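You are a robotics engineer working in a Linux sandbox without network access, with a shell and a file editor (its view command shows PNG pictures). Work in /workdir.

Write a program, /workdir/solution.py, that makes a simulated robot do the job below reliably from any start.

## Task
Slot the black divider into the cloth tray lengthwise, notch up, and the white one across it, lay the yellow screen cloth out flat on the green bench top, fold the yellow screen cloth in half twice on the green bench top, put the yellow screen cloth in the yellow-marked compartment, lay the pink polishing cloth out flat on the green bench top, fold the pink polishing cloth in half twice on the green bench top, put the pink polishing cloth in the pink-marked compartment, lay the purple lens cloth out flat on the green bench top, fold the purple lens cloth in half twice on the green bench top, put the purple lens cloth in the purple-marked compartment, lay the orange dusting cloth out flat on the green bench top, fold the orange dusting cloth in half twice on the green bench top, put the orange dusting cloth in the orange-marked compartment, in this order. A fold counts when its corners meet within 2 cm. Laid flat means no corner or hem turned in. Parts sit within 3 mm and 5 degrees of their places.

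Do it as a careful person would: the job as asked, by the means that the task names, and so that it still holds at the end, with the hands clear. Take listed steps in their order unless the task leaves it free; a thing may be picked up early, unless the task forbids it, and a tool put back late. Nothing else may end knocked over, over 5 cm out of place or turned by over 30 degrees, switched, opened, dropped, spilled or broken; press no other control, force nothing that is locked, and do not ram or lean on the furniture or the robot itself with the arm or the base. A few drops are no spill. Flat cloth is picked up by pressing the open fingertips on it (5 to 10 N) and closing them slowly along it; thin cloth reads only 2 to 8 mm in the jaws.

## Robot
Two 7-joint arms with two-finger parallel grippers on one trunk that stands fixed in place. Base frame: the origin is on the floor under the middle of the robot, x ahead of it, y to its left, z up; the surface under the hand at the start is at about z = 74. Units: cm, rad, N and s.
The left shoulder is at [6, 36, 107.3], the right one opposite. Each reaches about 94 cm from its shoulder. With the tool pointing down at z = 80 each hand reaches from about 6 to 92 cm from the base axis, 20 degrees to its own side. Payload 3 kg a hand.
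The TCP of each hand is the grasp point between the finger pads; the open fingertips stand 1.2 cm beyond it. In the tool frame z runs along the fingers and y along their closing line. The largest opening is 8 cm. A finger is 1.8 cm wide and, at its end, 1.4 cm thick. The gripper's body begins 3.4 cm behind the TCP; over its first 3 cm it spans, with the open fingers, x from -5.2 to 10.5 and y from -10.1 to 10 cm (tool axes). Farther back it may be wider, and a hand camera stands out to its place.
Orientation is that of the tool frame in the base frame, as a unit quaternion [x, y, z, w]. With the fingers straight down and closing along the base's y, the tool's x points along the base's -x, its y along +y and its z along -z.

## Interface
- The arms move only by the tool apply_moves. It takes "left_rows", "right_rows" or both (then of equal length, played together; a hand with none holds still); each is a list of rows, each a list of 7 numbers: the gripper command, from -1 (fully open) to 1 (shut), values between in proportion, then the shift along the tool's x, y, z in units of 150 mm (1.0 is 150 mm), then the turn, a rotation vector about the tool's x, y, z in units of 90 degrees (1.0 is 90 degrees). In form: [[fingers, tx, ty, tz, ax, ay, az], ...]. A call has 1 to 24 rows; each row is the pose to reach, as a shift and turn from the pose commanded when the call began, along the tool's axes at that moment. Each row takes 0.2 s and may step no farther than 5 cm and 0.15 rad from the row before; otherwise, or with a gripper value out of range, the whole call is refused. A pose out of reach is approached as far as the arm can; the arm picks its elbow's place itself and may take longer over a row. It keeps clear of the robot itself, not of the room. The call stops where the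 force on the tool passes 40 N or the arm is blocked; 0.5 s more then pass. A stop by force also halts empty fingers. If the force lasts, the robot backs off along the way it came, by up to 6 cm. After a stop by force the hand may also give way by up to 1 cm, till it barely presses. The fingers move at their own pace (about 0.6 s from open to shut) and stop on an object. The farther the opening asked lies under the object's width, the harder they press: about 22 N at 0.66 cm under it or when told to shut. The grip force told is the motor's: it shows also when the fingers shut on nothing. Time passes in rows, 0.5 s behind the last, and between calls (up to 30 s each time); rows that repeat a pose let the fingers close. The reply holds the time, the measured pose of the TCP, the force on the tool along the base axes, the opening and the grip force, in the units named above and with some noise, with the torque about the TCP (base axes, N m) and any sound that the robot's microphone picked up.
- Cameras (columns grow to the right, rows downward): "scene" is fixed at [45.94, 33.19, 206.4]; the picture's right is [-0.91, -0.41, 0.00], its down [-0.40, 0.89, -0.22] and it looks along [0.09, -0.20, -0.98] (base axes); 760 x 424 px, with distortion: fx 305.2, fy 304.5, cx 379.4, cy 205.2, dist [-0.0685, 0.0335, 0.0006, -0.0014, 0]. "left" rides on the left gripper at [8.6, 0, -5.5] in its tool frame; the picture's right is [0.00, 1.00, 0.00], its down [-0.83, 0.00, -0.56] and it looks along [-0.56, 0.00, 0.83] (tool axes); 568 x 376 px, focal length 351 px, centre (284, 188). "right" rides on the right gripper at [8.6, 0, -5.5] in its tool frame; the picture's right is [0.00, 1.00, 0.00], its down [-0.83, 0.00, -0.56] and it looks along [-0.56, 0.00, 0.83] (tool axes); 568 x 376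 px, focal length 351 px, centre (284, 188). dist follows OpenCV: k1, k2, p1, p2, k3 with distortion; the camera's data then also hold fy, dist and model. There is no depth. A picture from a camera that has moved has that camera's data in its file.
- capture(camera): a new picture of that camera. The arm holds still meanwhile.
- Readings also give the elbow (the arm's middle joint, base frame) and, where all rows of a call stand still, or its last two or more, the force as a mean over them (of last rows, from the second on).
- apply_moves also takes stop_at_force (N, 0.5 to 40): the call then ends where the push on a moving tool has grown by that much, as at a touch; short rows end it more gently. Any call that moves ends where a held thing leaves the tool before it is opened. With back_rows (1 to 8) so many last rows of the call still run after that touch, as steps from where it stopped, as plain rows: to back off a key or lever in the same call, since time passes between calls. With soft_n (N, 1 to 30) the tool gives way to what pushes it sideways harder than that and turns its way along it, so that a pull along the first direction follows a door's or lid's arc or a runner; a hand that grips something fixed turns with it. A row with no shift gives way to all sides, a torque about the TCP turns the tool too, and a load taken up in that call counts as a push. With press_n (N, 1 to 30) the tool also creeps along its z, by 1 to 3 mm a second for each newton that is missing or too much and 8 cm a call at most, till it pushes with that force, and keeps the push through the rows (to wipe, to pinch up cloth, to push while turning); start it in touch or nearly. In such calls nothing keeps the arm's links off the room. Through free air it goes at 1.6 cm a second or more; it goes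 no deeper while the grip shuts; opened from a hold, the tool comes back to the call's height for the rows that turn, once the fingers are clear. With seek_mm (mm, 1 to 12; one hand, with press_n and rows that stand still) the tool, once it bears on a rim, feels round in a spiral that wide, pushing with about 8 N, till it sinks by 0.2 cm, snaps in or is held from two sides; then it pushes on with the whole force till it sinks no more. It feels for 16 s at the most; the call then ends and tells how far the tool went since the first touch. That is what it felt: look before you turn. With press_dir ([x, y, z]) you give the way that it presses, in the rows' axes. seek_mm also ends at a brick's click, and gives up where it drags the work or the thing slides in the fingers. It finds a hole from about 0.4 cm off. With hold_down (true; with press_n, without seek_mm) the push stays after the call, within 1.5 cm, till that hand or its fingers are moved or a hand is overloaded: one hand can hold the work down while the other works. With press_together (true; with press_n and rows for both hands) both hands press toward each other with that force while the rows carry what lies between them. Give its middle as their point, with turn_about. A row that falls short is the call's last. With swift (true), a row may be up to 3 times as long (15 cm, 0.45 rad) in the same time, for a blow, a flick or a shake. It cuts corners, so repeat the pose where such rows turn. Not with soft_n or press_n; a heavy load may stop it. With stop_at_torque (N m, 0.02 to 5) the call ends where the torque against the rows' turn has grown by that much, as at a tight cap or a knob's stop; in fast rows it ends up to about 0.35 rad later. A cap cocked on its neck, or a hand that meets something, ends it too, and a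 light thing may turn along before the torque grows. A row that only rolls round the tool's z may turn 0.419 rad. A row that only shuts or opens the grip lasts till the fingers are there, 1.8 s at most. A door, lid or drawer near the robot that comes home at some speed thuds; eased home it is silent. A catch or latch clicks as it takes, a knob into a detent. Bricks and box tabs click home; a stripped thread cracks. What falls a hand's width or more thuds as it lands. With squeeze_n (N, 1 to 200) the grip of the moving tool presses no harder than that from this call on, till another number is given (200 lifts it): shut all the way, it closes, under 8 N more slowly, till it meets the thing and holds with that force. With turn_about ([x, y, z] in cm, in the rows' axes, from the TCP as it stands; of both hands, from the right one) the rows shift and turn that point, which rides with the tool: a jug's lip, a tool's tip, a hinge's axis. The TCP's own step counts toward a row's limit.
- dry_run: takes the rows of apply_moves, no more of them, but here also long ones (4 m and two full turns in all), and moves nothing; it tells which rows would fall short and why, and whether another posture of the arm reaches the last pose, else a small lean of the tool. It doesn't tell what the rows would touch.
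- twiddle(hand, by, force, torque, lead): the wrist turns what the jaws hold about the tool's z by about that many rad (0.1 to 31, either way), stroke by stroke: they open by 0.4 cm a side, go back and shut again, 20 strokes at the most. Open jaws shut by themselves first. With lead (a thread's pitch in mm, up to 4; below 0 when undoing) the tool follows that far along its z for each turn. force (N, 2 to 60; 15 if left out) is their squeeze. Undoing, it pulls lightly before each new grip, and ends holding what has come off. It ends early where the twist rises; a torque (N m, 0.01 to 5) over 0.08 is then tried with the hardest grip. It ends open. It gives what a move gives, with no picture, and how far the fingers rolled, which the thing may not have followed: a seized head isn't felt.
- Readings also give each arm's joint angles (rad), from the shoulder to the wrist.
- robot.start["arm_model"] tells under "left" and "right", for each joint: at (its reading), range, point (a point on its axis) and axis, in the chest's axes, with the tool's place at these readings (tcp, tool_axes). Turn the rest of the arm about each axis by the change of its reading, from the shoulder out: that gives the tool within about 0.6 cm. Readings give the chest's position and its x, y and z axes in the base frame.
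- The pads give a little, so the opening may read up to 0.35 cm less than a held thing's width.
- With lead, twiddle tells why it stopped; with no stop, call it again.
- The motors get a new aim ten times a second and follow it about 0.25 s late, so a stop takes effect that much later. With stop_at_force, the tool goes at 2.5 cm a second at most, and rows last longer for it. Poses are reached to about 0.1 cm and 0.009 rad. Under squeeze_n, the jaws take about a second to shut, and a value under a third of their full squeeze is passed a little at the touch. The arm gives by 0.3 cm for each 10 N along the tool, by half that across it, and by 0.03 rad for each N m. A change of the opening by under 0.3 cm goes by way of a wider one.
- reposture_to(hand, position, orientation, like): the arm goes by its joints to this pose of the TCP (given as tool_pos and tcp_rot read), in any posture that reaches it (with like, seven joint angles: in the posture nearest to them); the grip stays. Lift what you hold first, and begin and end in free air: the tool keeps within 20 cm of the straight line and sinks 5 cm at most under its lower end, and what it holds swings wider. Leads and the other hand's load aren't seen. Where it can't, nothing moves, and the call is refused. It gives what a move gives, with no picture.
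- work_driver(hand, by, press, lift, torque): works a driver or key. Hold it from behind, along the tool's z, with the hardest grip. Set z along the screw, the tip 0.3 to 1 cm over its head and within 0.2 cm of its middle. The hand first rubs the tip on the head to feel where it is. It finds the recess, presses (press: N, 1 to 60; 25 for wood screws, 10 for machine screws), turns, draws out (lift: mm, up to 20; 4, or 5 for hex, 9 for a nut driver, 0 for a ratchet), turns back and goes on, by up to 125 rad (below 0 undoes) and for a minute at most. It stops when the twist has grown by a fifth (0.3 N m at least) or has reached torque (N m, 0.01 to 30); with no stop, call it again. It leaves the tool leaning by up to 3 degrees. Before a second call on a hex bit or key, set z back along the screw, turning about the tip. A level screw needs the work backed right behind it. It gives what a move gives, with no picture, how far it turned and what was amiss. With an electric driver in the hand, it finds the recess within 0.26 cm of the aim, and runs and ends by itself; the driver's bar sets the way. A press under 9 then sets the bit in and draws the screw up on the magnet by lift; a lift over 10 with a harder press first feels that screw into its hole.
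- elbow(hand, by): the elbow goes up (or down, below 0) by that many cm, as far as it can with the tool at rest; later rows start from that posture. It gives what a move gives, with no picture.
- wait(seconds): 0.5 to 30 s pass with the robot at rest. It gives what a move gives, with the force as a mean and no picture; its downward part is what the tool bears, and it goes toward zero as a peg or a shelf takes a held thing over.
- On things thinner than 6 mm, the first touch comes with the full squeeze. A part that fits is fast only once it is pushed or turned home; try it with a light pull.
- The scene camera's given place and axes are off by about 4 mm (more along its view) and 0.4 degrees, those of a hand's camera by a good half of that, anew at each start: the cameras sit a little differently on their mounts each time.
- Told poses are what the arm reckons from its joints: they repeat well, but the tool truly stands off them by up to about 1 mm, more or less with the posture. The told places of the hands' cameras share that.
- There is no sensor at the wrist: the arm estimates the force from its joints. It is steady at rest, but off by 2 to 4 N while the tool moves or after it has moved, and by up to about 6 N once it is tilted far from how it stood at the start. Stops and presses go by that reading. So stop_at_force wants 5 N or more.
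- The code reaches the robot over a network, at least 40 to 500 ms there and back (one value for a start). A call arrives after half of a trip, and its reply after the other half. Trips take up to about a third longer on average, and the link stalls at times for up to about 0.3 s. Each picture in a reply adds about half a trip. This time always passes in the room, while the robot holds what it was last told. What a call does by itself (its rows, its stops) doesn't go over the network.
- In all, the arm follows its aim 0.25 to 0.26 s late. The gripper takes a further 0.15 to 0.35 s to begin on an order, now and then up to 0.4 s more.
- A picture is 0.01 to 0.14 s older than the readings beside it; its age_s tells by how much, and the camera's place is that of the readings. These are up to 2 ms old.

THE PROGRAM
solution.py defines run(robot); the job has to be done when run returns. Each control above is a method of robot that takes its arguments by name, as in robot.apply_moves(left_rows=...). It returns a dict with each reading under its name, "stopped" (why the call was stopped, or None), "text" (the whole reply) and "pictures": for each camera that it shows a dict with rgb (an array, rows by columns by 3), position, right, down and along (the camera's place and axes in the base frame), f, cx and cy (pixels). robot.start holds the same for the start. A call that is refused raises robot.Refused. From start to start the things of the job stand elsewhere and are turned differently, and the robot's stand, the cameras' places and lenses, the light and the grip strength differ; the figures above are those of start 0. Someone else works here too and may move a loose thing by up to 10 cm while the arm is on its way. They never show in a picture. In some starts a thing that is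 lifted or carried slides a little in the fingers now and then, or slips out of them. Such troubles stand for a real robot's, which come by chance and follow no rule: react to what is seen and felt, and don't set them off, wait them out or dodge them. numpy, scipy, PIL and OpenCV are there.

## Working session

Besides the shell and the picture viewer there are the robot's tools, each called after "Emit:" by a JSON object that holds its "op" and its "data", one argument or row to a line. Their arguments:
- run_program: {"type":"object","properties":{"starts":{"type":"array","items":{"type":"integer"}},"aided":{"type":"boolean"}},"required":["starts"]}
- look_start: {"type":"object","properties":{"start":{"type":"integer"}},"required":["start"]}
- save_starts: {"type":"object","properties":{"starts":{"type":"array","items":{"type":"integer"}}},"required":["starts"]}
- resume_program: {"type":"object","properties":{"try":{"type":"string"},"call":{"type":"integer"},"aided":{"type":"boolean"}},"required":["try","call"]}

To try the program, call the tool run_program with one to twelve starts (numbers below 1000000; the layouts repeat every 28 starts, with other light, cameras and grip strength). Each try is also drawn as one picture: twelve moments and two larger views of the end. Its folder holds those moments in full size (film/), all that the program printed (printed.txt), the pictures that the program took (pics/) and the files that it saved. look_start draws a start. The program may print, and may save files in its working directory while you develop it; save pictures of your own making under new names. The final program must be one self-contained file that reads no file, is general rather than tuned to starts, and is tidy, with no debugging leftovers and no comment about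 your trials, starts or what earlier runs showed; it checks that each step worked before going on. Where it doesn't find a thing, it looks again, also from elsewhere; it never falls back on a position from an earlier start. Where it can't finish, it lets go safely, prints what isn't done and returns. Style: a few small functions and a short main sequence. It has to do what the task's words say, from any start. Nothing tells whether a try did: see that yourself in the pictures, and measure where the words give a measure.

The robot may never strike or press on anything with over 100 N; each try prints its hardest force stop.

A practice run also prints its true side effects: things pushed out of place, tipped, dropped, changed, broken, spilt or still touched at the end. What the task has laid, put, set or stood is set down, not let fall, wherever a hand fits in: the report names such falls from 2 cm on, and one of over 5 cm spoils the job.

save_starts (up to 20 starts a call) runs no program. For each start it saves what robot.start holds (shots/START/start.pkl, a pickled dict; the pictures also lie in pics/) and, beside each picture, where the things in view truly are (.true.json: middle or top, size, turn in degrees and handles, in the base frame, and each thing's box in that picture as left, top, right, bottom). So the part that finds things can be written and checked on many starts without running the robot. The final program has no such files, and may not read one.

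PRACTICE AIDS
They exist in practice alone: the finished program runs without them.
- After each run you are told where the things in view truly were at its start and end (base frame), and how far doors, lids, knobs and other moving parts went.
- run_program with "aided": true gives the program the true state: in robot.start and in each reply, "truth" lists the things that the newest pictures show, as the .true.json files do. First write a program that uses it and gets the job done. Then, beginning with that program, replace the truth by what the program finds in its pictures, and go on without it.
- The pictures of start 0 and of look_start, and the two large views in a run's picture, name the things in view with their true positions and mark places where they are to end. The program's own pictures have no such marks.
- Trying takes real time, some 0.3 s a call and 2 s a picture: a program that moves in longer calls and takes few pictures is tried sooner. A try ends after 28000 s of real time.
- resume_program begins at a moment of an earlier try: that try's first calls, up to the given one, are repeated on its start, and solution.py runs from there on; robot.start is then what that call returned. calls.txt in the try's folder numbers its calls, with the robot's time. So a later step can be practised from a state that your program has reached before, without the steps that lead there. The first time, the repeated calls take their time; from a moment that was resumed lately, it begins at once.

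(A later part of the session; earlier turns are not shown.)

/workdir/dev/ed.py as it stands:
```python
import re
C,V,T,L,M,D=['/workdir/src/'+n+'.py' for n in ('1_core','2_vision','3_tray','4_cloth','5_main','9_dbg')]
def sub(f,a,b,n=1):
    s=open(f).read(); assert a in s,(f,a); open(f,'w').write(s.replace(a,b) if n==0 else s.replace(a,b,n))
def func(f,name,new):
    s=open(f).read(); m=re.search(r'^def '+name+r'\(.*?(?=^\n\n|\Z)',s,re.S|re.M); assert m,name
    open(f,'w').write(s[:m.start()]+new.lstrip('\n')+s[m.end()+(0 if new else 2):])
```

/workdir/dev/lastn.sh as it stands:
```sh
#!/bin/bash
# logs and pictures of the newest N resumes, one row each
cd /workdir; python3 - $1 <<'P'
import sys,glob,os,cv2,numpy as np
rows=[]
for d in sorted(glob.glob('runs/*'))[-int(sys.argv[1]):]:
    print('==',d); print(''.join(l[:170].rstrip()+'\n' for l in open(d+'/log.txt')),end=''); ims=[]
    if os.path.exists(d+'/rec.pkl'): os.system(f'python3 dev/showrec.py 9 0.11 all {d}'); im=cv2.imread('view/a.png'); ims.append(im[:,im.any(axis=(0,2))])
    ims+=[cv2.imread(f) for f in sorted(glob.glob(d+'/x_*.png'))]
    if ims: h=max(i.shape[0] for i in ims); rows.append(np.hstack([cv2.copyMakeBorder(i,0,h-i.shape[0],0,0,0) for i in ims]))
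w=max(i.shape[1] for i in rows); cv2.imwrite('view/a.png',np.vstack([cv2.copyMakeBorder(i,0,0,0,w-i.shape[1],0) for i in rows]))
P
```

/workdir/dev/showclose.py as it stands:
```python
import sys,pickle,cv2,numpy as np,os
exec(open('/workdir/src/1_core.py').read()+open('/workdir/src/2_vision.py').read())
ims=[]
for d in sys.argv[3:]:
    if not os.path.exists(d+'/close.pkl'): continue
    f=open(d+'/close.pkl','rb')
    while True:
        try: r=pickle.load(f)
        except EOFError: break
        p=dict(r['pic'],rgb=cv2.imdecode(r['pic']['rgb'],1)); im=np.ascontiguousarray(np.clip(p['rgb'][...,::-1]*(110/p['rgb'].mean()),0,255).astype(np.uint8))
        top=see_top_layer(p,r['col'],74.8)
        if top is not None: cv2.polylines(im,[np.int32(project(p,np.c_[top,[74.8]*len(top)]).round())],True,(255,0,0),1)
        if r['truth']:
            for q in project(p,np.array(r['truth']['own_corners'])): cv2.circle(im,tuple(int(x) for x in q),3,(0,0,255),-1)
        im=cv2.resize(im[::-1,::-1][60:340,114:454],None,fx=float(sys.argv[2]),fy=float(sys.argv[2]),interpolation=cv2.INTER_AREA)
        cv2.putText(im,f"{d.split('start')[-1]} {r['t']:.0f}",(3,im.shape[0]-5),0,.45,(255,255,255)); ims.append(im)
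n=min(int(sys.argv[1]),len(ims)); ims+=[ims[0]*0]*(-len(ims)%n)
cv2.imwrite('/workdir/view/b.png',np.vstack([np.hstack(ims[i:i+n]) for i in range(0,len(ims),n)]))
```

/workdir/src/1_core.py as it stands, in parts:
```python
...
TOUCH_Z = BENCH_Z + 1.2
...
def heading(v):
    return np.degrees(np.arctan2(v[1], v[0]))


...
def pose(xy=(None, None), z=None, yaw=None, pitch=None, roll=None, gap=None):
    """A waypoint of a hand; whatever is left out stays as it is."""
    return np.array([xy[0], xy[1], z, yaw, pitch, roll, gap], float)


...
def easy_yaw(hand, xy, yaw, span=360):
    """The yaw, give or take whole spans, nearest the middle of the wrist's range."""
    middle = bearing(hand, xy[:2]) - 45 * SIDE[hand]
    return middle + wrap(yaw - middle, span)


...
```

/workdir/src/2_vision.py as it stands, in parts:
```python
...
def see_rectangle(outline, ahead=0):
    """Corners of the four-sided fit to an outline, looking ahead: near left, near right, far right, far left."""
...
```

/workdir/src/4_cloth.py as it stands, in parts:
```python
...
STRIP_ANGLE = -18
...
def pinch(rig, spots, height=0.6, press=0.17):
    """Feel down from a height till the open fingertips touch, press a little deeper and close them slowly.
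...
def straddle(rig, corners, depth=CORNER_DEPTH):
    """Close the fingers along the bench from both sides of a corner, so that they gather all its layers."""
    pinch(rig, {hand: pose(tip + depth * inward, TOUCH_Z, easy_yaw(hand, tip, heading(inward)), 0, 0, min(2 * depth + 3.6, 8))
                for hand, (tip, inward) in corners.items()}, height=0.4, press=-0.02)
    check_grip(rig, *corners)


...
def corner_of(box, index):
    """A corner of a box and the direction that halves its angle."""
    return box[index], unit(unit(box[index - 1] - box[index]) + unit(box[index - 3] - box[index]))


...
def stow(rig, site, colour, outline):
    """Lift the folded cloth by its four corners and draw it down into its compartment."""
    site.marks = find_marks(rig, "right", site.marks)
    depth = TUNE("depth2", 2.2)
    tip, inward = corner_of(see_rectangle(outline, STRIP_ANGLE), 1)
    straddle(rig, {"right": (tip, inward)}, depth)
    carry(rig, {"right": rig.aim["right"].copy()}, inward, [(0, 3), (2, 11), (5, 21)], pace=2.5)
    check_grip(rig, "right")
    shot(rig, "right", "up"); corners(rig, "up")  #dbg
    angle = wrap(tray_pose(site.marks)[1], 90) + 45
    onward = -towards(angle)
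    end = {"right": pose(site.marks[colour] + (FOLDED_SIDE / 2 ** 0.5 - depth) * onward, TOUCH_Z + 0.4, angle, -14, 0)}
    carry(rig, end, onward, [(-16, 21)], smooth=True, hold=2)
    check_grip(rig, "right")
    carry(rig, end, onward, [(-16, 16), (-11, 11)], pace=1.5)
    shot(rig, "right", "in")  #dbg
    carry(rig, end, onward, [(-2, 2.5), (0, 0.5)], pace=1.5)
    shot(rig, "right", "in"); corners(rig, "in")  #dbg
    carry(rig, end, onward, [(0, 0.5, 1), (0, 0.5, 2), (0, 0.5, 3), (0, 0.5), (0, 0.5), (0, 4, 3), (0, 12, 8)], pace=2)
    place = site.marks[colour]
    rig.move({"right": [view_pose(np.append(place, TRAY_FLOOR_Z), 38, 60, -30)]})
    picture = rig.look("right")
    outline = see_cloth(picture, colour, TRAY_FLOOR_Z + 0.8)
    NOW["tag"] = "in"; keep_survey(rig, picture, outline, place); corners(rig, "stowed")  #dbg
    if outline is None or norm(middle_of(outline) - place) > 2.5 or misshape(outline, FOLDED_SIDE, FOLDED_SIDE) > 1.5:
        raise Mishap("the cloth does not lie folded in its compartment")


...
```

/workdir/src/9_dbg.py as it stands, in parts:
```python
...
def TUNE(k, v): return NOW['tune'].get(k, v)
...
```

```bash
cd /workdir && cat src/1_core.py src/5_main.py src/9_dbg.py
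```

```text
"""Slot two dividers into a tray, then lay out, fold and stow four cloths.

Lengths are in cm and angles in degrees, in the robot's base frame.
"""
import re
from contextlib import suppress

import cv2
import numpy as np
from scipy.ndimage import distance_transform_edt, map_coordinates
from scipy.optimize import least_squares
from scipy.spatial.transform import Rotation

SIDE = {"left": 1, "right": -1}
OTHER = {"left": "right", "right": "left"}
SHOULDER = {"left": np.array([6.0, 36.0]), "right": np.array([6.0, -36.0])}
CAMERA_PLACE = np.array([8.6, 0.0, -5.5])
CAMERA_AXIS = np.array([-0.56, 0.0, 0.83])
BENCH_Z = 74.0
TOUCH_Z = BENCH_Z + 1.2
TRAY_FLOOR_Z = BENCH_Z + 0.4
TRAY_RIM_Z = BENCH_Z + 4.0
COLOURS = ("yellow", "pink", "purple", "orange")


class Mishap(Exception):
    """A step did not go as planned."""


# ---------------------------------------------------------------- geometry

def norm(v):
    return np.linalg.norm(v, axis=-1)


def unit(v):
    return v / np.maximum(norm(v), 1e-9)[..., None]


def heading(v):
    return np.degrees(np.arctan2(v[1], v[0]))


def towards(angle):
    return np.array([np.cos(np.radians(angle)), np.sin(np.radians(angle))])


def wrap(angle, span=360):
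    return (angle + span / 2) % span - span / 2


def turned(points, angle):
    """Points (2D or 3D) turned about the vertical."""
    size = np.shape(points)[-1]
    return points @ Rotation.from_euler("z", -angle, degrees=True).as_matrix()[:size, :size]


# ------------------------------------------------------------------ motion

def tool_axes(yaw, pitch=0.0, roll=0.0):
    """Fingers down, camera facing along yaw; pitch swings the fingers forward."""
    return Rotation.from_euler("ZYX", [yaw, -pitch, roll], degrees=True).as_matrix() * [-1, 1, -1]


def tool_angles(axes):
    return Rotation.from_matrix(axes * [-1, 1, -1]).as_euler("ZYX", degrees=True) * [1, -1, 1]


def pose(xy=(None, None), z=None, yaw=None, pitch=None, roll=None, gap=None):
    """A waypoint of a hand; whatever is left out stays as it is."""
    return np.array([xy[0], xy[1], z, yaw, pitch, roll, gap], float)


def view_pose(target, distance, yaw, pitch):
    """The waypoint at which a hand's camera looks at a 3D point."""
    place = target - tool_axes(yaw, pitch) @ (CAMERA_PLACE + distance * CAMERA_AXIS)
    return pose(place, place[2], yaw, pitch, 0)


def bearing(hand, xy):
    return heading(xy - SHOULDER[hand])


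def reach(hand, xy):
    return norm(xy - SHOULDER[hand])


def easy_yaw(hand, xy, yaw, span=360):
    """The yaw, give or take whole spans, nearest the middle of the wrist's range."""
    middle = bearing(hand, xy[:2]) - 45 * SIDE[hand]
    return middle + wrap(yaw - middle, span)


class Rig:
    """The robot, moved by waypoints in the base frame."""

    def __init__(self, robot):
        self.robot = robot
        self.state = robot.start
        self.aim = {hand: self.measured(hand) for hand in SIDE}
        self.mount = {hand: np.zeros(6) for hand in SIDE}

    def place(self, hand):
        return np.array(self.state[hand + "_tool_pos"], float)

    def axes(self, hand):
        return Rotation.from_quat(self.state[hand + "_tcp_rot"]).as_matrix()

    def width(self, hand):
        return self.state[hand + "_width"]

    def holds(self, hand):
        return self.aim[hand][6] < 0.1 and self.width(hand) > 0.11

    def measured(self, hand):
        place = self.place(hand)
        yaw, pitch, roll = tool_angles(self.axes(hand))
        return pose(place, place[2], easy_yaw(hand, place, yaw), pitch, roll, self.width(hand))

    def look(self, hand):
        return remounted(self.robot.capture(camera=hand)["pictures"][hand], self.mount[hand])

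    def raise_elbows(self):
        """Bring back an elbow that has drifted to the side; the hands must be in free air."""
        for hand in SIDE:
            joints, place = self.state[hand + "_joint angles"], self.measured(hand)
            if abs(joints[2]) > 0.6 and not self.holds(hand):
                swing, twist = SIDE[hand] * np.radians([-bearing(hand, place[:2]), place[3] - bearing(hand, place[:2])])
                upright = [swing, joints[1], 0, joints[3], 0, joints[5], twist]
                before = self.state["t"]  #dbg
                with suppress(self.robot.Refused):
                    self.state = self.robot.reposture_to(hand=hand, position=place[:3].tolist(), like=[*map(float, upright)],
                                                         orientation=list(self.state[hand + "_tcp_rot"]))
                log("   elbow", before, self.state["t"] - before, hand, joints[:3], self.state[hand + "_joint angles"][:3], norm(self.place(hand) - place[:3]), self.state["stopped"])  #dbg

    def move(self, ways, pace=4.7, hold=0, smooth=False, **options):
        """Take each hand through its waypoints, in step with the other.

        Returns whether a touch that was asked for ended the move. A knock is a Mishap;
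        after a stop without force, the move goes on.
        """
        legs = max(len(way) for way in ways.values())
        paths = np.array([[self.aim[hand]] + way + [pose()] * (legs - len(way)) for hand, way in ways.items()])
        for leg in range(legs):
            paths[:, leg + 1] = np.where(np.isnan(paths[:, leg + 1]), paths[:, leg], paths[:, leg + 1])
        for _ in range(5):
            paths[:, 0, :6] = [self.measured(hand)[:6] for hand in ways]
            stopped, leg = self.follow(dict(zip(ways, paths)), row_moments(paths, pace, hold, smooth), options)
            if not stopped:
                return False
            if "force" in stopped:
                break
            paths = paths[:, leg:]
        if "force" in stopped and "stop_at_force" in options:
            return True
        raise Mishap(stopped)

    def follow(self, paths, moments, options):
        """Play the rows of some paths; returns why and on which leg they were stopped, if so."""
        for first in range(0, len(moments), 24):
            part = moments[first:first + 24]
            tracks = {hand: np.array([np.interp(part, range(len(path)), column) for column in path.T]).T
                      for hand, path in paths.items()}
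            rows = {hand + "_rows": [self.row(hand, point) for point in track] for hand, track in tracks.items()}
            self.state = self.robot.apply_moves(**rows, **options)
            trace(self, tracks, options)  #dbg
            stopped = self.state["stopped"]
            found = re.search(r"row (\d+)", stopped or "")
            last = min(int(found[1]), len(part)) - 1 if found else -1
            self.aim.update({hand: track[last] for hand, track in tracks.items()})
            if stopped:
                self.stay(*paths)
                return stopped, int(np.ceil(part[last])) - 1
        return None, None

    def stay(self, *hands):
        for hand in hands:
            self.aim[hand][:6] = self.measured(hand)[:6]

    def row(self, hand, point):
        axes = self.axes(hand)
        shift = (point[:3] - self.place(hand)) @ axes / 15
        turn = Rotation.from_matrix(axes.T @ tool_axes(*point[3:6])).as_rotvec(degrees=True) / 90
        return [float(value) for value in (np.clip(1 - point[6] / 4, -1, 1), *shift, *turn)]


def row_moments(paths, pace, hold, smooth):
    """Where along the paths' legs the rows fall, so that no row steps too far."""
    step = np.abs(np.diff(paths, axis=1))
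    turn = np.hypot(step[..., 3] + step[..., 5], step[..., 4])
    rows = np.maximum(np.maximum(norm(step[..., :3]) / pace, turn / 8).max(axis=0), 1)
    marks = np.append(0, np.cumsum(rows if smooth else np.ceil(rows)))
    share = np.linspace(0, 1, int(np.ceil(marks[-1] * (1.5 if smooth else 1))) + 1)[1:]
    if smooth:
        share = share ** 2 * (3 - 2 * share)
    return np.interp(np.append(share, [1] * hold) * marks[-1], marks, range(len(marks)))


# ------------------------------------------------------------------ the job

def clear_work_area(rig, site):
    """The orange cloth comes last but lies in the way: heap it at the back of the bench."""
    for shade in DIVIDERS:
        site.stands[shade] = find_divider(rig, "right", shade, site.stand)
    find_cloth(rig, site, "orange")
    put_down(rig, pick_up(rig, site, "orange"), site.tray + [35, 65])


def do_cloth(rig, site, colour):
    NOW.update(col=colour, tag="lay")  #dbg
    outline = lay_flat(rig, site, colour)
    outline = fold_first(rig, site, colour, outline)
    outline = fold_second(rig, site, colour, outline)
    stow(rig, site, colour, outline)


def persist(step, rig, site, *what, tries=6):
    """Do a step, starting it afresh after each mishap."""
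    for tries_left in reversed(range(TUNE("tries", tries))):
        try:
            return step(rig, site, *what)
        except Mishap as mishap:
            log("MISHAP", rig.state["t"], what, mishap)  #dbg
            set_down(rig, site)
            if not tries_left:
                raise


def run(robot):
    rig = Rig(robot)
    steps = [(fit_divider, shade, "divider") for shade in DIVIDERS] + [(do_cloth, colour, "cloth") for colour in COLOURS]
    steps = steps[TUNE("first", 0):TUNE("steps", 6)]  #dbg
    try:
        site = Site(find_marks(rig, "right"))
        for hand in ("right", "left"):
            calibrate(rig, hand, site.tray)
        log("MOUNT", {h: m.round(3).tolist() for h, m in rig.mount.items()})  #dbg
        persist(clear_work_area, rig, site)
        while steps:
            persist(steps[0][0], rig, site, steps[0][1])
            log("DONE", steps[0][1], rig.state["t"])  #dbg
            steps.pop(0)
        rig.move({hand: [resting(hand)] for hand in SIDE})
    except Mishap as mishap:
        print(f"Stopped because {mishap}. Not done:", ", ".join(f"the {name} {kind}" for _, name, kind in steps))
import pickle, traceback
np.set_printoptions(precision=2, suppress=True, linewidth=220, legacy='1.25')
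NOW = dict(col='orange', shade='black', tag='', tune={}); REC = []; VIEWS = []
def log(*a):
    with open('log.txt', 'a') as f: print(*[round(float(x), 2) if isinstance(x, (float, np.floating)) else x for x in a], file=f)
def TUNE(k, v): return NOW['tune'].get(k, v)
def truth(rig, key, field='centre'):
    for t in rig.state.get('truth', []):
        if t['name'].startswith(key) and field in t: return t
def tc(rig): return truth(rig, NOW['col'], 'own_corners')
def trace(rig, tracks, options):
    s = rig.state
    miss = {h: float(norm(rig.place(h) - t[-1, :3])) for h, t in tracks.items()}
    with open('trace.txt', 'a') as f:
        print(s['t'], *[f"{h[0]} {rig.measured(h)} F{np.array(s[h+'_force'])} q{np.array(s[h+'_joint angles'])}" for h in tracks], options, s['stopped'] or '', file=f)
    if not options and not s['stopped'] and (max(miss.values()) > 0.6): log('   !!', s['t'], miss, (s['stopped'] or '')[:100])
    for l in s['text'].split('\n'):
        if 'sound' in l.lower() or 'heard' in l.lower(): log('   SOUND', s['t'], l[:100])
def thing(rig, hand, tag):
    t = truth(rig, NOW['shade']); y = truth(rig, 'cloth tray')
    log('   ', tag, rig.state['t'], rig.place(hand), 'F', np.array(rig.state[hand + '_force']), t and (t['centre'], t.get('yaw'), t.get('tilt')), y and y['centre'][:2])
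def divider_error(rig, hand, shade, middle, angle):
    NOW['shade'] = shade; t = truth(rig, shade)
    log('divider', shade, hand, middle, angle, t and turned(middle - t['centre'][:2], -t['yaw']))
def grips(rig, hands):
    t = tc(rig); out = []
    for h in hands:
        d = (np.array(t['own_corners']) - rig.place(h)) @ rig.axes(h) if t else np.zeros((1, 3))
        out += [rig.width(h), d[np.argmin(norm(d))].round(1)]
    log('   grips', *out)
def corners(rig, tag):
    t = tc(rig)
    if t: log('   corners', tag, t['own_corners'])
def aim_error(rig, hand, p, turn):
    t = tc(rig)
    if t:
        c = np.array(t['own_corners']); log('   aim turn', round(turn), 'corner', ((c - p) @ rig.axes(hand))[np.argmin(norm(c - p))].round(1), 'drops', np.sort(HANG_Z - c[:, 2]))
def small(p): return dict(p, rgb=cv2.imencode('.png', p['rgb'])[1])
def keep_view(rig, holder, picture, turn):
    t = tc(rig)
    with open('views.pkl', 'ab') as f: pickle.dump(dict(pic=small(picture), turn=turn, holder=holder, col=NOW['col'], t=rig.state['t'], corners=t and t['own_corners']), f)
def spread_of(t):
    c = np.array(t['own_corners']); return np.sort(norm(c[:, None] - c)[np.triu_indices(4, 1)]).round(1)
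def keep_survey(rig, picture, outline, work):
    t = tc(rig)
    with open('rec.pkl', 'ab') as f: pickle.dump(dict(pic=small(picture), truth=t, col=NOW['col'], tag=NOW['tag'], W=work, t=rig.state['t']), f)
    log(' survey', NOW['col'], NOW['tag'], 't', rig.state['t'], 'area', outline is not None and round(cv2.contourArea(outline)), t and (t['lies_open'], t['top_z']), t and spread_of(t))


N = [0]
def shot(rig, hand, name):
    p = rig.look(hand); N[0] += 1; im = p['rgb'][::-1, ::-1, ::-1][:280, 24:544]
    cv2.imwrite(f'x_{N[0]:02d}{hand[0]}{name}.png', cv2.resize(np.clip(im * (110 / im.mean()), 0, 255).astype(np.uint8), None, fx=.55, fy=.55, interpolation=cv2.INTER_AREA))
_run = run
def run(robot):
    try: _run(robot)
    except Exception: log(traceback.format_exc())

def rel(rig, tag, origin, along):
    t = tc(rig)
    if t: log('   rel', tag, turned(np.array(t['own_corners']) - [*origin, 74], -heading(along)).round(1).tolist(), spread_of(t)[-1])
def keep_close(rig, picture, near, inward):
    with open('close.pkl', 'ab') as f: pickle.dump(dict(pic=small(picture), truth=tc(rig), col=NOW['col'], near=near, inward=inward, t=rig.state['t']), f)
```

```bash
cd /workdir && cat src/2_vision.py src/3_tray.py; cat dev/r8.py dev/setup32.py dev/v.sh dev/both.sh dev/build.sh
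```

```text
# ------------------------------------------------------------------ vision

# Lowest hue, highest hue and lowest saturation.
TINTS = {"yellow": (42, 80, 0.45), "pink": (305, 358, 0.22), "purple": (238, 290, 0.25),
         "orange": (5, 28.5, 0.42), "green": (130, 190, 0.3), "brown": (28.5, 48, 0.27)}


def remounted(picture, error):
    """The picture with its camera shifted and turned by an error given in the camera's axes."""
    axes = np.array([picture["right"], picture["down"], picture["along"]], float)
    right, down, along = Rotation.from_rotvec(error[3:], degrees=True).as_matrix() @ axes
    return dict(picture, position=picture["position"] + error[:3] @ axes, right=right, down=down, along=along)


def project(picture, points):
    """Pixels at which 3D points show."""
    seen = (points - picture["position"]) @ np.array([picture["right"], picture["down"], picture["along"]]).T
    return picture["f"] * seen[:, :2] / np.maximum(seen[:, 2:], 1e-3) + [picture["cx"] - 0.5, picture["cy"] - 0.5]


def rays(picture, pixels):
    slope = (np.reshape(pixels, (-1, 2)) - [picture["cx"] - 0.5, picture["cy"] - 0.5]) / picture["f"]
    return slope @ np.array([picture["right"], picture["down"]]) + picture["along"]


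def on_level(picture, pixels, z):
    """Where pixels lie on the level plane at height z."""
    ray, eye = rays(picture, pixels), picture["position"]
    return np.float32(eye[:2] + ray[:, :2] * (z - eye[2]) / np.minimum(ray[:, 2:], -1e-3))


def hsv(picture):
    return cv2.split(cv2.cvtColor(cv2.GaussianBlur(np.float32(picture["rgb"]) / 255, (0, 0), 0.8), cv2.COLOR_RGB2HSV))


def tint_mask(picture, colour, against_grey=False):
    low, high, pale = TINTS[colour]
    if against_grey:
        cast = np.median(picture["rgb"], axis=(0, 1))
        picture = dict(picture, rgb=picture["rgb"] / cast * cast.mean())
        low, high, pale = low - 6, high + 8, 0.2
    hue, saturation, value = hsv(picture)
    return np.uint8((hue > low) & (hue < high) & (saturation > pale) & (saturation * value > 0.03))


def square(size):
    return np.ones((size, size), np.uint8)


def contours(mask, mode=cv2.RETR_EXTERNAL):
    return [c for c in cv2.findContours(mask, mode, cv2.CHAIN_APPROX_NONE)[0] if len(c) > 40]


def middle_of(outline):
    moments = cv2.moments(np.float32(outline))
    return np.array([moments["m10"], moments["m01"]]) / moments["m00"]


def see_marks(picture):
    """Middles of the tray's coloured frames that show whole, by colour."""
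    marks = {}
    for colour in COLOURS:
        for contour in contours(tint_mask(picture, colour), cv2.RETR_LIST):
            outline = on_level(picture, contour, TRAY_FLOOR_Z)
            area, box = cv2.contourArea(outline), np.prod(cv2.minAreaRect(outline)[1])
            if cv2.contourArea(contour, oriented=True) > 0 and 85 < area < 135 and area > 0.93 * box:
                marks[colour] = middle_of(outline)
    return marks


def see_bars(picture, shade, top_z):
    """Black or white bars standing over the bench, each as (middle, direction, length) of its top edge."""
    _, saturation, value = hsv(picture)
    green = tint_mask(picture, "green")
    if not green.any():
        return []
    ground = green | tint_mask(picture, "brown")
    bright = value > 0.7 * np.median(value[green > 0])
    bars = []
    for contour in contours(cv2.morphologyEx(np.uint8((saturation < 0.27) & (bright == (shade == "white"))),
                                             cv2.MORPH_OPEN, square(3))):
        blob = cv2.drawContours(np.zeros_like(green), [contour], 0, 1, -1)
        around = cv2.dilate(blob, square(11)) > cv2.dilate(blob, square(7))
        outline = on_level(picture, contour, top_z)
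        _, size, angle = cv2.minAreaRect(outline)
        if max(size) < 12 or min(size) > 7 or ground[around].mean() < 0.55:
            continue
        angle += 90 * (size[0] < size[1])
        along, across = turned(outline - picture["position"][:2], -angle).T
        far = np.percentile(across, 90 if across.mean() > 0 else 10)
        middle = [(along.min() + along.max()) / 2, far - 0.15 * np.sign(far)]
        bars.append((picture["position"][:2] + turned(middle, angle), angle, np.ptp(along)))
    return bars


def see_cloth(picture, colour, z=BENCH_Z + 0.15):
    """Outline of a cloth that lies at height z, or None."""
    core = cv2.morphologyEx(tint_mask(picture, colour), cv2.MORPH_OPEN, square(3))
    solid = cv2.erode(core, square(21))
    outlines = [on_level(picture, contour, z) for contour in contours(core)
                if (cv2.drawContours(np.zeros_like(core), [contour], 0, 1, -1) & solid).any()]
    outlines = [outline for outline in outlines if 25 < cv2.contourArea(outline) < 900]
    return max(outlines, key=cv2.contourArea, default=None)


def see_top_layer(picture, colour, z):
    """Outline of the largest patch of a cloth that no hem crosses, or None."""
    cloth = tint_mask(picture, colour)
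    if not cloth.any():
        return None
    steepness = np.hypot(*np.gradient(np.log(cv2.GaussianBlur(np.float32(picture["rgb"]).sum(axis=2), (0, 0), 1.1) + 10)))
    hems = cv2.drawContours(np.zeros_like(cloth), contours(np.uint8(steepness > 3.5 * np.median(steepness[cloth > 0])), cv2.RETR_LIST), -1, 1)
    patches = contours(cv2.morphologyEx(np.uint8(cloth > hems), cv2.MORPH_OPEN, cv2.getStructuringElement(cv2.MORPH_ELLIPSE, (9, 9))))
    return on_level(picture, max(patches, key=cv2.contourArea), z) if patches else None


def see_notch(picture, middle, angle, z):
    """Where a bar's face is cut through at height z, or None."""
    along = np.arange(-4, 4, 0.04)
    points = np.array([[*(middle + step * towards(angle)), z + rise] for rise in (-0.3, 0, 0.3) for step in along])
    pixels = np.float32(project(picture, points)).reshape(3, -1, 2)
    face = cv2.remap(np.float32(picture["rgb"]), pixels, None, cv2.INTER_LINEAR).mean(axis=0)
    contrast = norm(face - np.median(face, axis=0))
    cut = along[contrast > contrast.max() / 2]
    log("   notch", contrast.max(), np.ptp(cut), cut.mean())  #dbg
    if contrast.max() > 20 and 0.25 < np.ptp(cut) < 1.3:
        return middle + cut.mean() * towards(angle)
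    return None


def see_corners(outline):
    """Sharp outward corners of an outline, each as (tip, one edge's direction, the other's)."""
    ring = outline if cv2.contourArea(outline, oriented=True) > 0 else outline[::-1]
    ring = np.vstack([ring, ring[:1]])
    run = np.append(0, np.cumsum(norm(np.diff(ring, axis=0))))
    ring = np.column_stack([np.interp(np.arange(0, run[-1], 0.1), run, column) for column in ring.T])
    ahead = unit(np.roll(ring, -35, axis=0) - np.roll(ring, -6, axis=0))
    behind = unit(np.roll(ring, 35, axis=0) - np.roll(ring, 6, axis=0))
    chord = unit(np.roll(ring, -20, axis=0) - np.roll(ring, 20, axis=0))
    bulge = np.sum((ring - np.roll(ring, 20, axis=0)) * turned(chord, -90), axis=1)
    peaks = (bulge > 0.8) & (bulge == np.max([np.roll(bulge, shift) for shift in range(-15, 16)], axis=0))
    return list(zip(ring[peaks], ahead[peaks], behind[peaks]))


def see_rectangle(outline, ahead=0):
    """Corners of the four-sided fit to an outline, looking ahead: near left, near right, far right, far left."""
    middle, _, angle = cv2.minAreaRect(outline)
    angle = ahead + wrap(angle - ahead, 90)
    lines = []
    for quarter in range(4):
        out, along = turned(outline - middle, -angle - 90 - 90 * quarter).T
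        side = (out > 0.5 * out.max()) & (np.abs(along) < 0.8 * along.max())
        slope, offset = np.polyfit(along[side], out[side], 1)
        lines.append([*turned([1, -slope], angle + 90 + 90 * quarter), -offset])
    meets = np.cross(lines, np.roll(lines, -1, axis=0))
    return middle + meets[:, :2] / meets[:, 2:]


# ------------------------------------------------------- tray and dividers

# Length, direction in the tray and height of the notch's middle over the lower edge.
DIVIDERS = {"black": (34.2, 0, 2.7), "white": (32.2, 90, 0.7)}
DIVIDER_HEIGHT = 3.4
STAND_Z = BENCH_Z + 0.8
GRIP_HEIGHT = 2.2
GRIP_OFFSET = 4.0


def resting(hand):
    return pose((44, 38) if hand == "left" else (44, -60), 106, -60 * SIDE[hand], 0, 0, 8)


def look_at(rig, hand, xy, turn=0, distance=50):
    """Picture of a place on the bench, from as nearly above as the arm reaches."""
    xy = np.array(xy, float)
    pitch = np.interp(reach(hand, xy), [45, 85], [-25, 8])
    view = view_pose(np.append(xy, BENCH_Z), distance, bearing(hand, xy) + turn, pitch)
    rig.move({hand: [view], OTHER[hand]: [resting(OTHER[hand])]})
    rig.raise_elbows()
    return rig.look(hand)


def tray_pose(marks):
    """Middle of the tray and the direction of its long side."""
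    corners = np.array(list(marks.values()))
    spokes = sorted(corners - corners.mean(axis=0), key=heading)
    sides = spokes[0] + spokes[1], spokes[1] + spokes[2]
    long_side, short_side = sorted(sides, key=norm, reverse=True)
    angle = heading(long_side)
    return corners.mean(axis=0), angle + wrap(heading(short_side) - angle, 90) / 2


class Site:
    """Where things on the bench were last seen."""

    def __init__(self, marks):
        self.marks = marks
        self.stands = {}
        self.cloths = {}
        self.right_edge = self.tray[1] - 24

    @property
    def tray(self):
        return tray_pose(self.marks)[0]

    @property
    def stand(self):
        return np.mean([middle for middle, _ in self.stands.values()] or [self.tray + [24, 25]], axis=0)

    @property
    def work(self):
        """Middle of the free patch of bench beside the tray."""
        return np.array([48, max(self.tray[1] + 38, 0)])

    def note_cloths(self, picture):
        """Keep and return the outlines of the cloths that a picture shows on the bench."""
        seen = {colour: see_cloth(picture, colour) for colour in COLOURS}
        self.cloths = {colour: outline for colour, outline in seen.items()
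                       if outline is not None and middle_of(outline)[1] > self.right_edge}
        return self.cloths

    def hazards(self):
        """Points along the walls and bars that a finger must not come down on."""
        run = np.linspace(-17, 17, 35)[:, None]
        angle = tray_pose(self.marks)[1]
        walls = [(self.tray + offset * towards(side + 90), side) for side in (angle, angle + 90) for offset in (-17, 0, 17)]
        return np.vstack([middle + run * towards(side) for middle, side in walls + list(self.stands.values())])


def find_marks(rig, hand, known=None):
    """All four marks of the tray. Once their pattern is known, seeing two of them is enough."""
    guess = tray_pose(known)[0] if known else (45, -30)
    places = [guess, (45, -42), (45, -18), (58, -30)]
    for attempt in range(8):
        seen = see_marks(look_at(rig, hand, places.pop(0), (0, 20, -20)[attempt % 3] - 20 * (hand == "left")))
        log("   marks", seen)  #dbg
        if len(seen) == len(COLOURS):
            return seen
        if known and seen and all(norm(seen[colour] - known[colour]) < 0.5 for colour in seen) and len(seen) == 1:
            return known
        if known and len(seen) > 1:
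            before, now = (np.array([marks[colour] for colour in seen]) for marks in (known, seen))
            angle = heading(now[-1] - now[0]) - heading(before[-1] - before[0])
            return {colour: now.mean(axis=0) + turned(xy - before.mean(axis=0), angle) for colour, xy in known.items()}
        places.insert(0 if seen else len(places), np.mean(list(seen.values()), axis=0) if seen else guess)
    raise Mishap("the tray was not found")


def calibrate(rig, hand, tray):
    """Find how the hand's camera really sits, from the tray's marks seen from several sides."""
    pictures = [look_at(rig, hand, tray, turn, distance) for turn, distance in ((50, 52), (0, 42), (-50, 52))]
    sights = [(picture, COLOURS.index(colour), project(picture, np.array([[*xy, TRAY_FLOOR_Z]])))
              for picture in pictures for colour, xy in see_marks(picture).items()]

    def misfit(unknown):
        marks = np.column_stack([tray + unknown[6:].reshape(4, 2), [TRAY_FLOOR_Z] * 4])
        misses = [project(remounted(picture, unknown[:6]), marks[[mark]]) - pixel for picture, mark, pixel in sights]
        return np.append(misses, 1.5 * unknown[:6])

    rig.mount[hand] = rig.mount[hand] + least_squares(misfit, np.zeros(14)).x[:6]
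    fit = least_squares(misfit, np.zeros(14)); log("calib", hand, len(sights), fit.x[:6], "rms", fit.fun[:-6].std().round(2), "tray", tray + fit.x[6:].reshape(4, 2).mean(0))  #dbg


def find_divider(rig, hand, shade, guess):
    """Middle and direction of a divider in its stand, with its notch the right way up."""
    length, _, notch_height = DIVIDERS[shade]
    for place in (guess, (68, -20), (68, 5), (55, -5)):
        picture = look_at(rig, hand, place, -bearing(hand, np.array(place)) / 2)
        for closer in range(4):
            bars = [bar for bar in see_bars(picture, shade, STAND_Z + DIVIDER_HEIGHT) if bar[2] < length + 2]
            log("   bars", shade, bars)  #dbg
            if not bars:
                break
            middle, angle, seen = max(bars, key=lambda bar: bar[2])
            if closer and seen > length / 2 and norm(middle - place) < 3:
                notch = see_notch(picture, middle, angle, STAND_Z + notch_height)
                if notch is not None:
                    return notch, angle
            place = middle
            rig.move({hand: [view_pose(np.append(place, STAND_Z + 3), 33 + closer, wrap(angle + 90, 180), 2 * closer)]})
            picture = rig.look(hand)
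    raise Mishap(f"the {shade} divider was not found")


def divider_grip(hand, middle, angle):
    """Where and at what yaw a hand holds a divider, clear of the notch."""
    facing = bearing(hand, middle) - 20 * SIDE[hand]
    yaw = facing + wrap(angle - facing, 180)
    return middle - GRIP_OFFSET * towards(yaw), yaw


def take_divider(rig, hand, middle, angle):
    xy, yaw = divider_grip(hand, middle, angle)
    rig.move({hand: [pose(xy - 3 * unit(xy - SHOULDER[hand]), BENCH_Z + 14, yaw, 0, 0, 3), pose(xy, STAND_Z + 5.5)]})
    if not rig.move({hand: [pose(z=STAND_Z + GRIP_HEIGHT)]}, stop_at_force=8):
        rig.move({hand: [pose(gap=1), pose(gap=0)]}, hold=1)
    rig.move({hand: [pose(z=STAND_Z + GRIP_HEIGHT + 2), pose(z=TRAY_RIM_Z + 7)]}, pace=2)
    log("  took", rig.width(hand))  #dbg
    if not rig.holds(hand):
        raise Mishap("the divider was missed")


def insert_divider(rig, hand, middle, angle):
    """Dip the far end into its slot, slide it up to the wall, then lower the near end."""
    xy, yaw = divider_grip(hand, middle, angle)
    ahead, rim = towards(yaw), TRAY_RIM_Z + GRIP_HEIGHT
    rig.move({hand: [pose(xy, rim + 7, yaw, 0), pose(xy - 0.35 * ahead, rim + 2.5, pitch=-3.5)]}, pace=3.5)
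    thing(rig, hand, "over")  #dbg
    if not rig.move({hand: [pose(z=rim - 0.2)]}, stop_at_force=8):
        thing(rig, hand, "dipped")  #dbg
        rig.move({hand: [pose(xy + 0.2 * ahead), pose(), pose(z=rim - 0.7, pitch=-1), pose(z=rim - 1.1, pitch=0), pose(xy)]})
        thing(rig, hand, "level")  #dbg
        rig.move({hand: [pose(z=TRAY_FLOOR_Z + GRIP_HEIGHT - 0.1)]}, pace=0.3, stop_at_force=8)
    thing(rig, hand, "down")  #dbg
    return rig.place(hand)[2] < TRAY_FLOOR_Z + GRIP_HEIGHT + 0.8


def press_home(rig, hand):
    """Let go of a divider, press on its top edge and tell whether it stands on the tray's floor."""
    top = TRAY_FLOOR_Z + DIVIDER_HEIGHT + TOUCH_Z - BENCH_Z
    rig.move({hand: [pose(gap=2), pose(), pose(z=top + 1.2), pose(), pose(gap=0)]}, pace=2)
    touched = rig.move({hand: [pose(z=top - 0.6)]}, pace=0.2, stop_at_force=7)
    height = rig.place(hand)[2] - top
    thing(rig, hand, f"pressed {touched} {height:.2f}")  #dbg
    rig.move({hand: [pose(z=top + 8), pose(gap=8)]})
    return touched and abs(height) < 0.2


def fit_divider(rig, site, shade):
    middle, angle = site.stands[shade] = find_divider(rig, "right", shade, site.stand)
    hand = min(SIDE, key=lambda hand: max(reach(hand, middle), reach(hand, site.tray)))
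    if hand == "left":
        middle, angle = find_divider(rig, hand, shade, middle)
    divider_error(rig, hand, shade, middle, angle)  #dbg
    take_divider(rig, hand, middle, angle)
    thing(rig, hand, "lifted")  #dbg
    site.marks = find_marks(rig, hand, site.marks)
    tray, tray_angle = tray_pose(site.marks)
    log("  tray", tray, tray_angle)  #dbg
    if not (insert_divider(rig, hand, tray, tray_angle + DIVIDERS[shade][1]) and press_home(rig, hand)):
        raise Mishap(f"the {shade} divider did not go home")


def run(robot):
    rig, site = setup(robot); colour = 'yellow'; NOW['tune'].update(V)
    try:
        outline = fold_second(rig, site, colour, see_cloth(rig.look('left'), colour))
        stow(rig, site, colour, outline)
    except Exception: log(traceback.format_exc())
def setup(robot, colour='yellow', off=0):
    rig = Rig(robot); NOW['col'] = colour
    rig.mount = {h: np.array(m) for h, m in {'left': [-0.014, -0.12, 0.048, -0.215, 0.088, 0.006], 'right': [0.286, -0.242, -0.017, 0.093, -0.191, 0.006]}.items()}
    return rig, Site(dict(zip(COLOURS, np.array([45, -31 + off]) + np.array([[-8.7, 8.2], [8.7, 8.2], [-8.7, -8.2], [8.7, -8.2]]))))
#!/bin/bash
# dev/v.sh setupNN rN "dict(...)"
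cd /workdir; (cat dev/$1.py dev/$2.py; echo "V = $3") > dev/m2.py; bash dev/build.sh dev/m2.py
#!/bin/bash
cd /workdir; bash dev/lastn.sh 1 | grep -v "elbow\|marks"; python3 dev/showclose.py 4 1 $(ls -d runs/* | tail -1) && python3 - <<'P'
import cv2,numpy as np
a,b=cv2.imread('view/a.png'),cv2.imread('view/b.png'); w=max(a.shape[1],b.shape[1])
cv2.imwrite('view/a.png',np.vstack([cv2.copyMakeBorder(i,0,0,0,w-i.shape[1],0) for i in (a,b)]))
P
date
#!/bin/bash
cd /workdir; cat src/[1-8]*.py src/9_dbg.py $1 > solution.py; python3 -m py_compile solution.py && wc -l solution.py
```

```bash
cd /workdir && python3 - <<'P'
exec(open('dev/ed.py').read())
sub(L,'''    pinch(rig, {hand: pose(tip + depth * inward, TOUCH_Z, easy_yaw(hand, tip, heading(inward)), 0, 0, min(2 * depth + 3.6, 8))''','''    pinch(rig, {hand: pose(tip + depth * inward, TOUCH_Z, easy_yaw(hand, tip, heading(inward), TUNE("ysp", 360)), 0, 0, min(2 * depth + 3.6, 8))''')
sub(L,'''corner_of(see_rectangle(outline, STRIP_ANGLE), 1)''','''corner_of(see_rectangle(outline, STRIP_ANGLE), TUNE("idx", 3))''')
P
bash dev/v.sh setup32 r8 "dict(f2=3, ysp=180, depth2=2.0)"
```

```text
1181 solution.py
```

Emit:
{"op": "resume_program", "data": {
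  "try": "046_start32",
  "call": 134,
  "aided": true
}}

```text
start 32: the program ran to its end; ended at 366 s after 11 calls; force stops 0; side effects: cl long is still touched; cl yellow is still touched; picture: runs/064_start32/film.png
truly, at the start (base frame, cm): black divider middle [68.6, 5.7, 76.5], turned -80.0 degrees; white divider middle [73.8, 6.6, 76.5], turned -80.0 degrees; yellow screen cloth middle [35.2, 27.4, 75.7], its own corners [[38.9, 26.5, 74.1], [34.3, 35.1, 74.1], [31.3, 21.8, 74.6], [36.6, 16.1, 74.2]], 22% lying open; green bench top top [63.0, 2.5, 74.0], turned 90.0 degrees; yellow-marked compartment top [36.3, -22.8, 74.4], turned -90.0 degrees; pink polishing cloth middle [37.8, 51.6, 75.8], its own corners [[39.9, 44.9, 74.1], [32.3, 53.0, 74.1], [33.4, 63.5, 74.1], [42.4, 48.2, 74.2]], 38% lying open; pink-marked compartment top [53.7, -22.8, 74.4], turned -90.0 degrees; purple lens cloth middle [59.2, 52.7, 75.5], its own corners [[61.9, 57.5, 74.1], [56.0, 63.1, 74.1], [49.4, 58.6, 75.8], [58.7, 49.1, 74.1]], 38% lying open; purple-marked compartment top [36.3, -39.2, 74.4], turned -90.0 degrees; orange dusting cloth middle [64.5, 19.1, 77.4], its own corners [[62.5, 12.9, 74.9], [57.1, 19.4, 74.1], [61.9, 18.4, 78.7], [74.6, 16.9, 77.0]], 23% lying open; orange-marked compartment top [53.7, -39.2, 74.4], turned -90.0 degrees; divider stand middle [71.2, 6.1, 75.0], turned -80.0 degrees; cloth tray middle [45.0, -31.0, 76.0], turned -90.0 degrees
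truly, at the end (base frame, cm): black divider middle [68.5, 5.7, 76.5], turned -80.0 degrees; white divider middle [73.8, 6.6, 76.5], turned -80.0 degrees; yellow screen cloth middle [47.9, 6.2, 74.3], its own corners [[58.6, -2.6, 74.4], [58.1, -2.9, 74.1], [34.1, 5.1, 74.1], [34.5, 4.4, 74.9]], 51% lying open; green bench top top [63.0, 2.5, 74.0], turned 90.0 degrees; pink polishing cloth middle [37.8, 51.6, 75.8], its own corners [[39.9, 44.9, 74.1], [32.3, 53.0, 74.1], [33.4, 63.5, 74.1], [42.4, 48.2, 74.2]], 38% lying open; purple lens cloth middle [59.2, 52.7, 75.5], its own corners [[61.9, 57.5, 74.1], [56.0, 63.1, 74.1], [49.4, 58.6, 75.8], [58.7, 49.1, 74.1]], 38% lying open; orange dusting cloth middle [84.3, 33.4, 76.1], its own corners [[79.6, 31.6, 74.1], [77.7, 32.6, 74.1], [78.4, 37.2, 74.2], [85.6, 31.7, 74.1]], 25% lying open; orange-marked compartment top [53.7, -39.2, 74.4], turned -90.0 degrees; divider stand middle [71.2, 6.1, 75.0], turned -80.0 degrees; cloth tray middle [45.0, -31.0, 76.0], turned -90.0 degrees
```

```bash
cd /workdir && bash dev/both.sh
```

```text
== runs/064_start32
   grips 0.0 [ 1.6 -3.   2.9]
   rel scooped [[-0.5, 0.0, 0.4], [-0.6, -0.1, 0.1], [-25.8, 0.8, 0.1], [-25.2, 0.3, 0.9]] 25.4
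   pinch 365.9 0 [75.44] [(8.7, 0.18)]
   grips 0.18 [-10.7   0.7   2.2] 0.0 [ 0.9 -1.8  2.9]
Traceback (most recent call last):
  File "solution.py", line 1178, in run
    outline = fold_second(rig, site, colour, see_cloth(rig.look('left'), colour))
  File "solution.py", line 1010, in fold_second
    turn_over(rig, box)
    ~~~~~~~~~^^^^^^^^^^
  File "solution.py", line 974, in turn_over
    check_grip(rig, *SIDE)
    ~~~~~~~~~~^^^^^^^^^^^^
  File "solution.py", line 655, in check_grip
    raise Mishap("the cloth is not in the fingers")
<run_path>.Mishap: the cloth is not in the fingers

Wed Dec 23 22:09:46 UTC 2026Traceback (most recent call last):
  File "/workdir/dev/showclose.py", line 17, in <module>
    n=min(int(sys.argv[1]),len(ims)); ims+=[ims[0]*0]*(-len(ims)%n)
                                            ~~~^^^
IndexError: list index out of range
```

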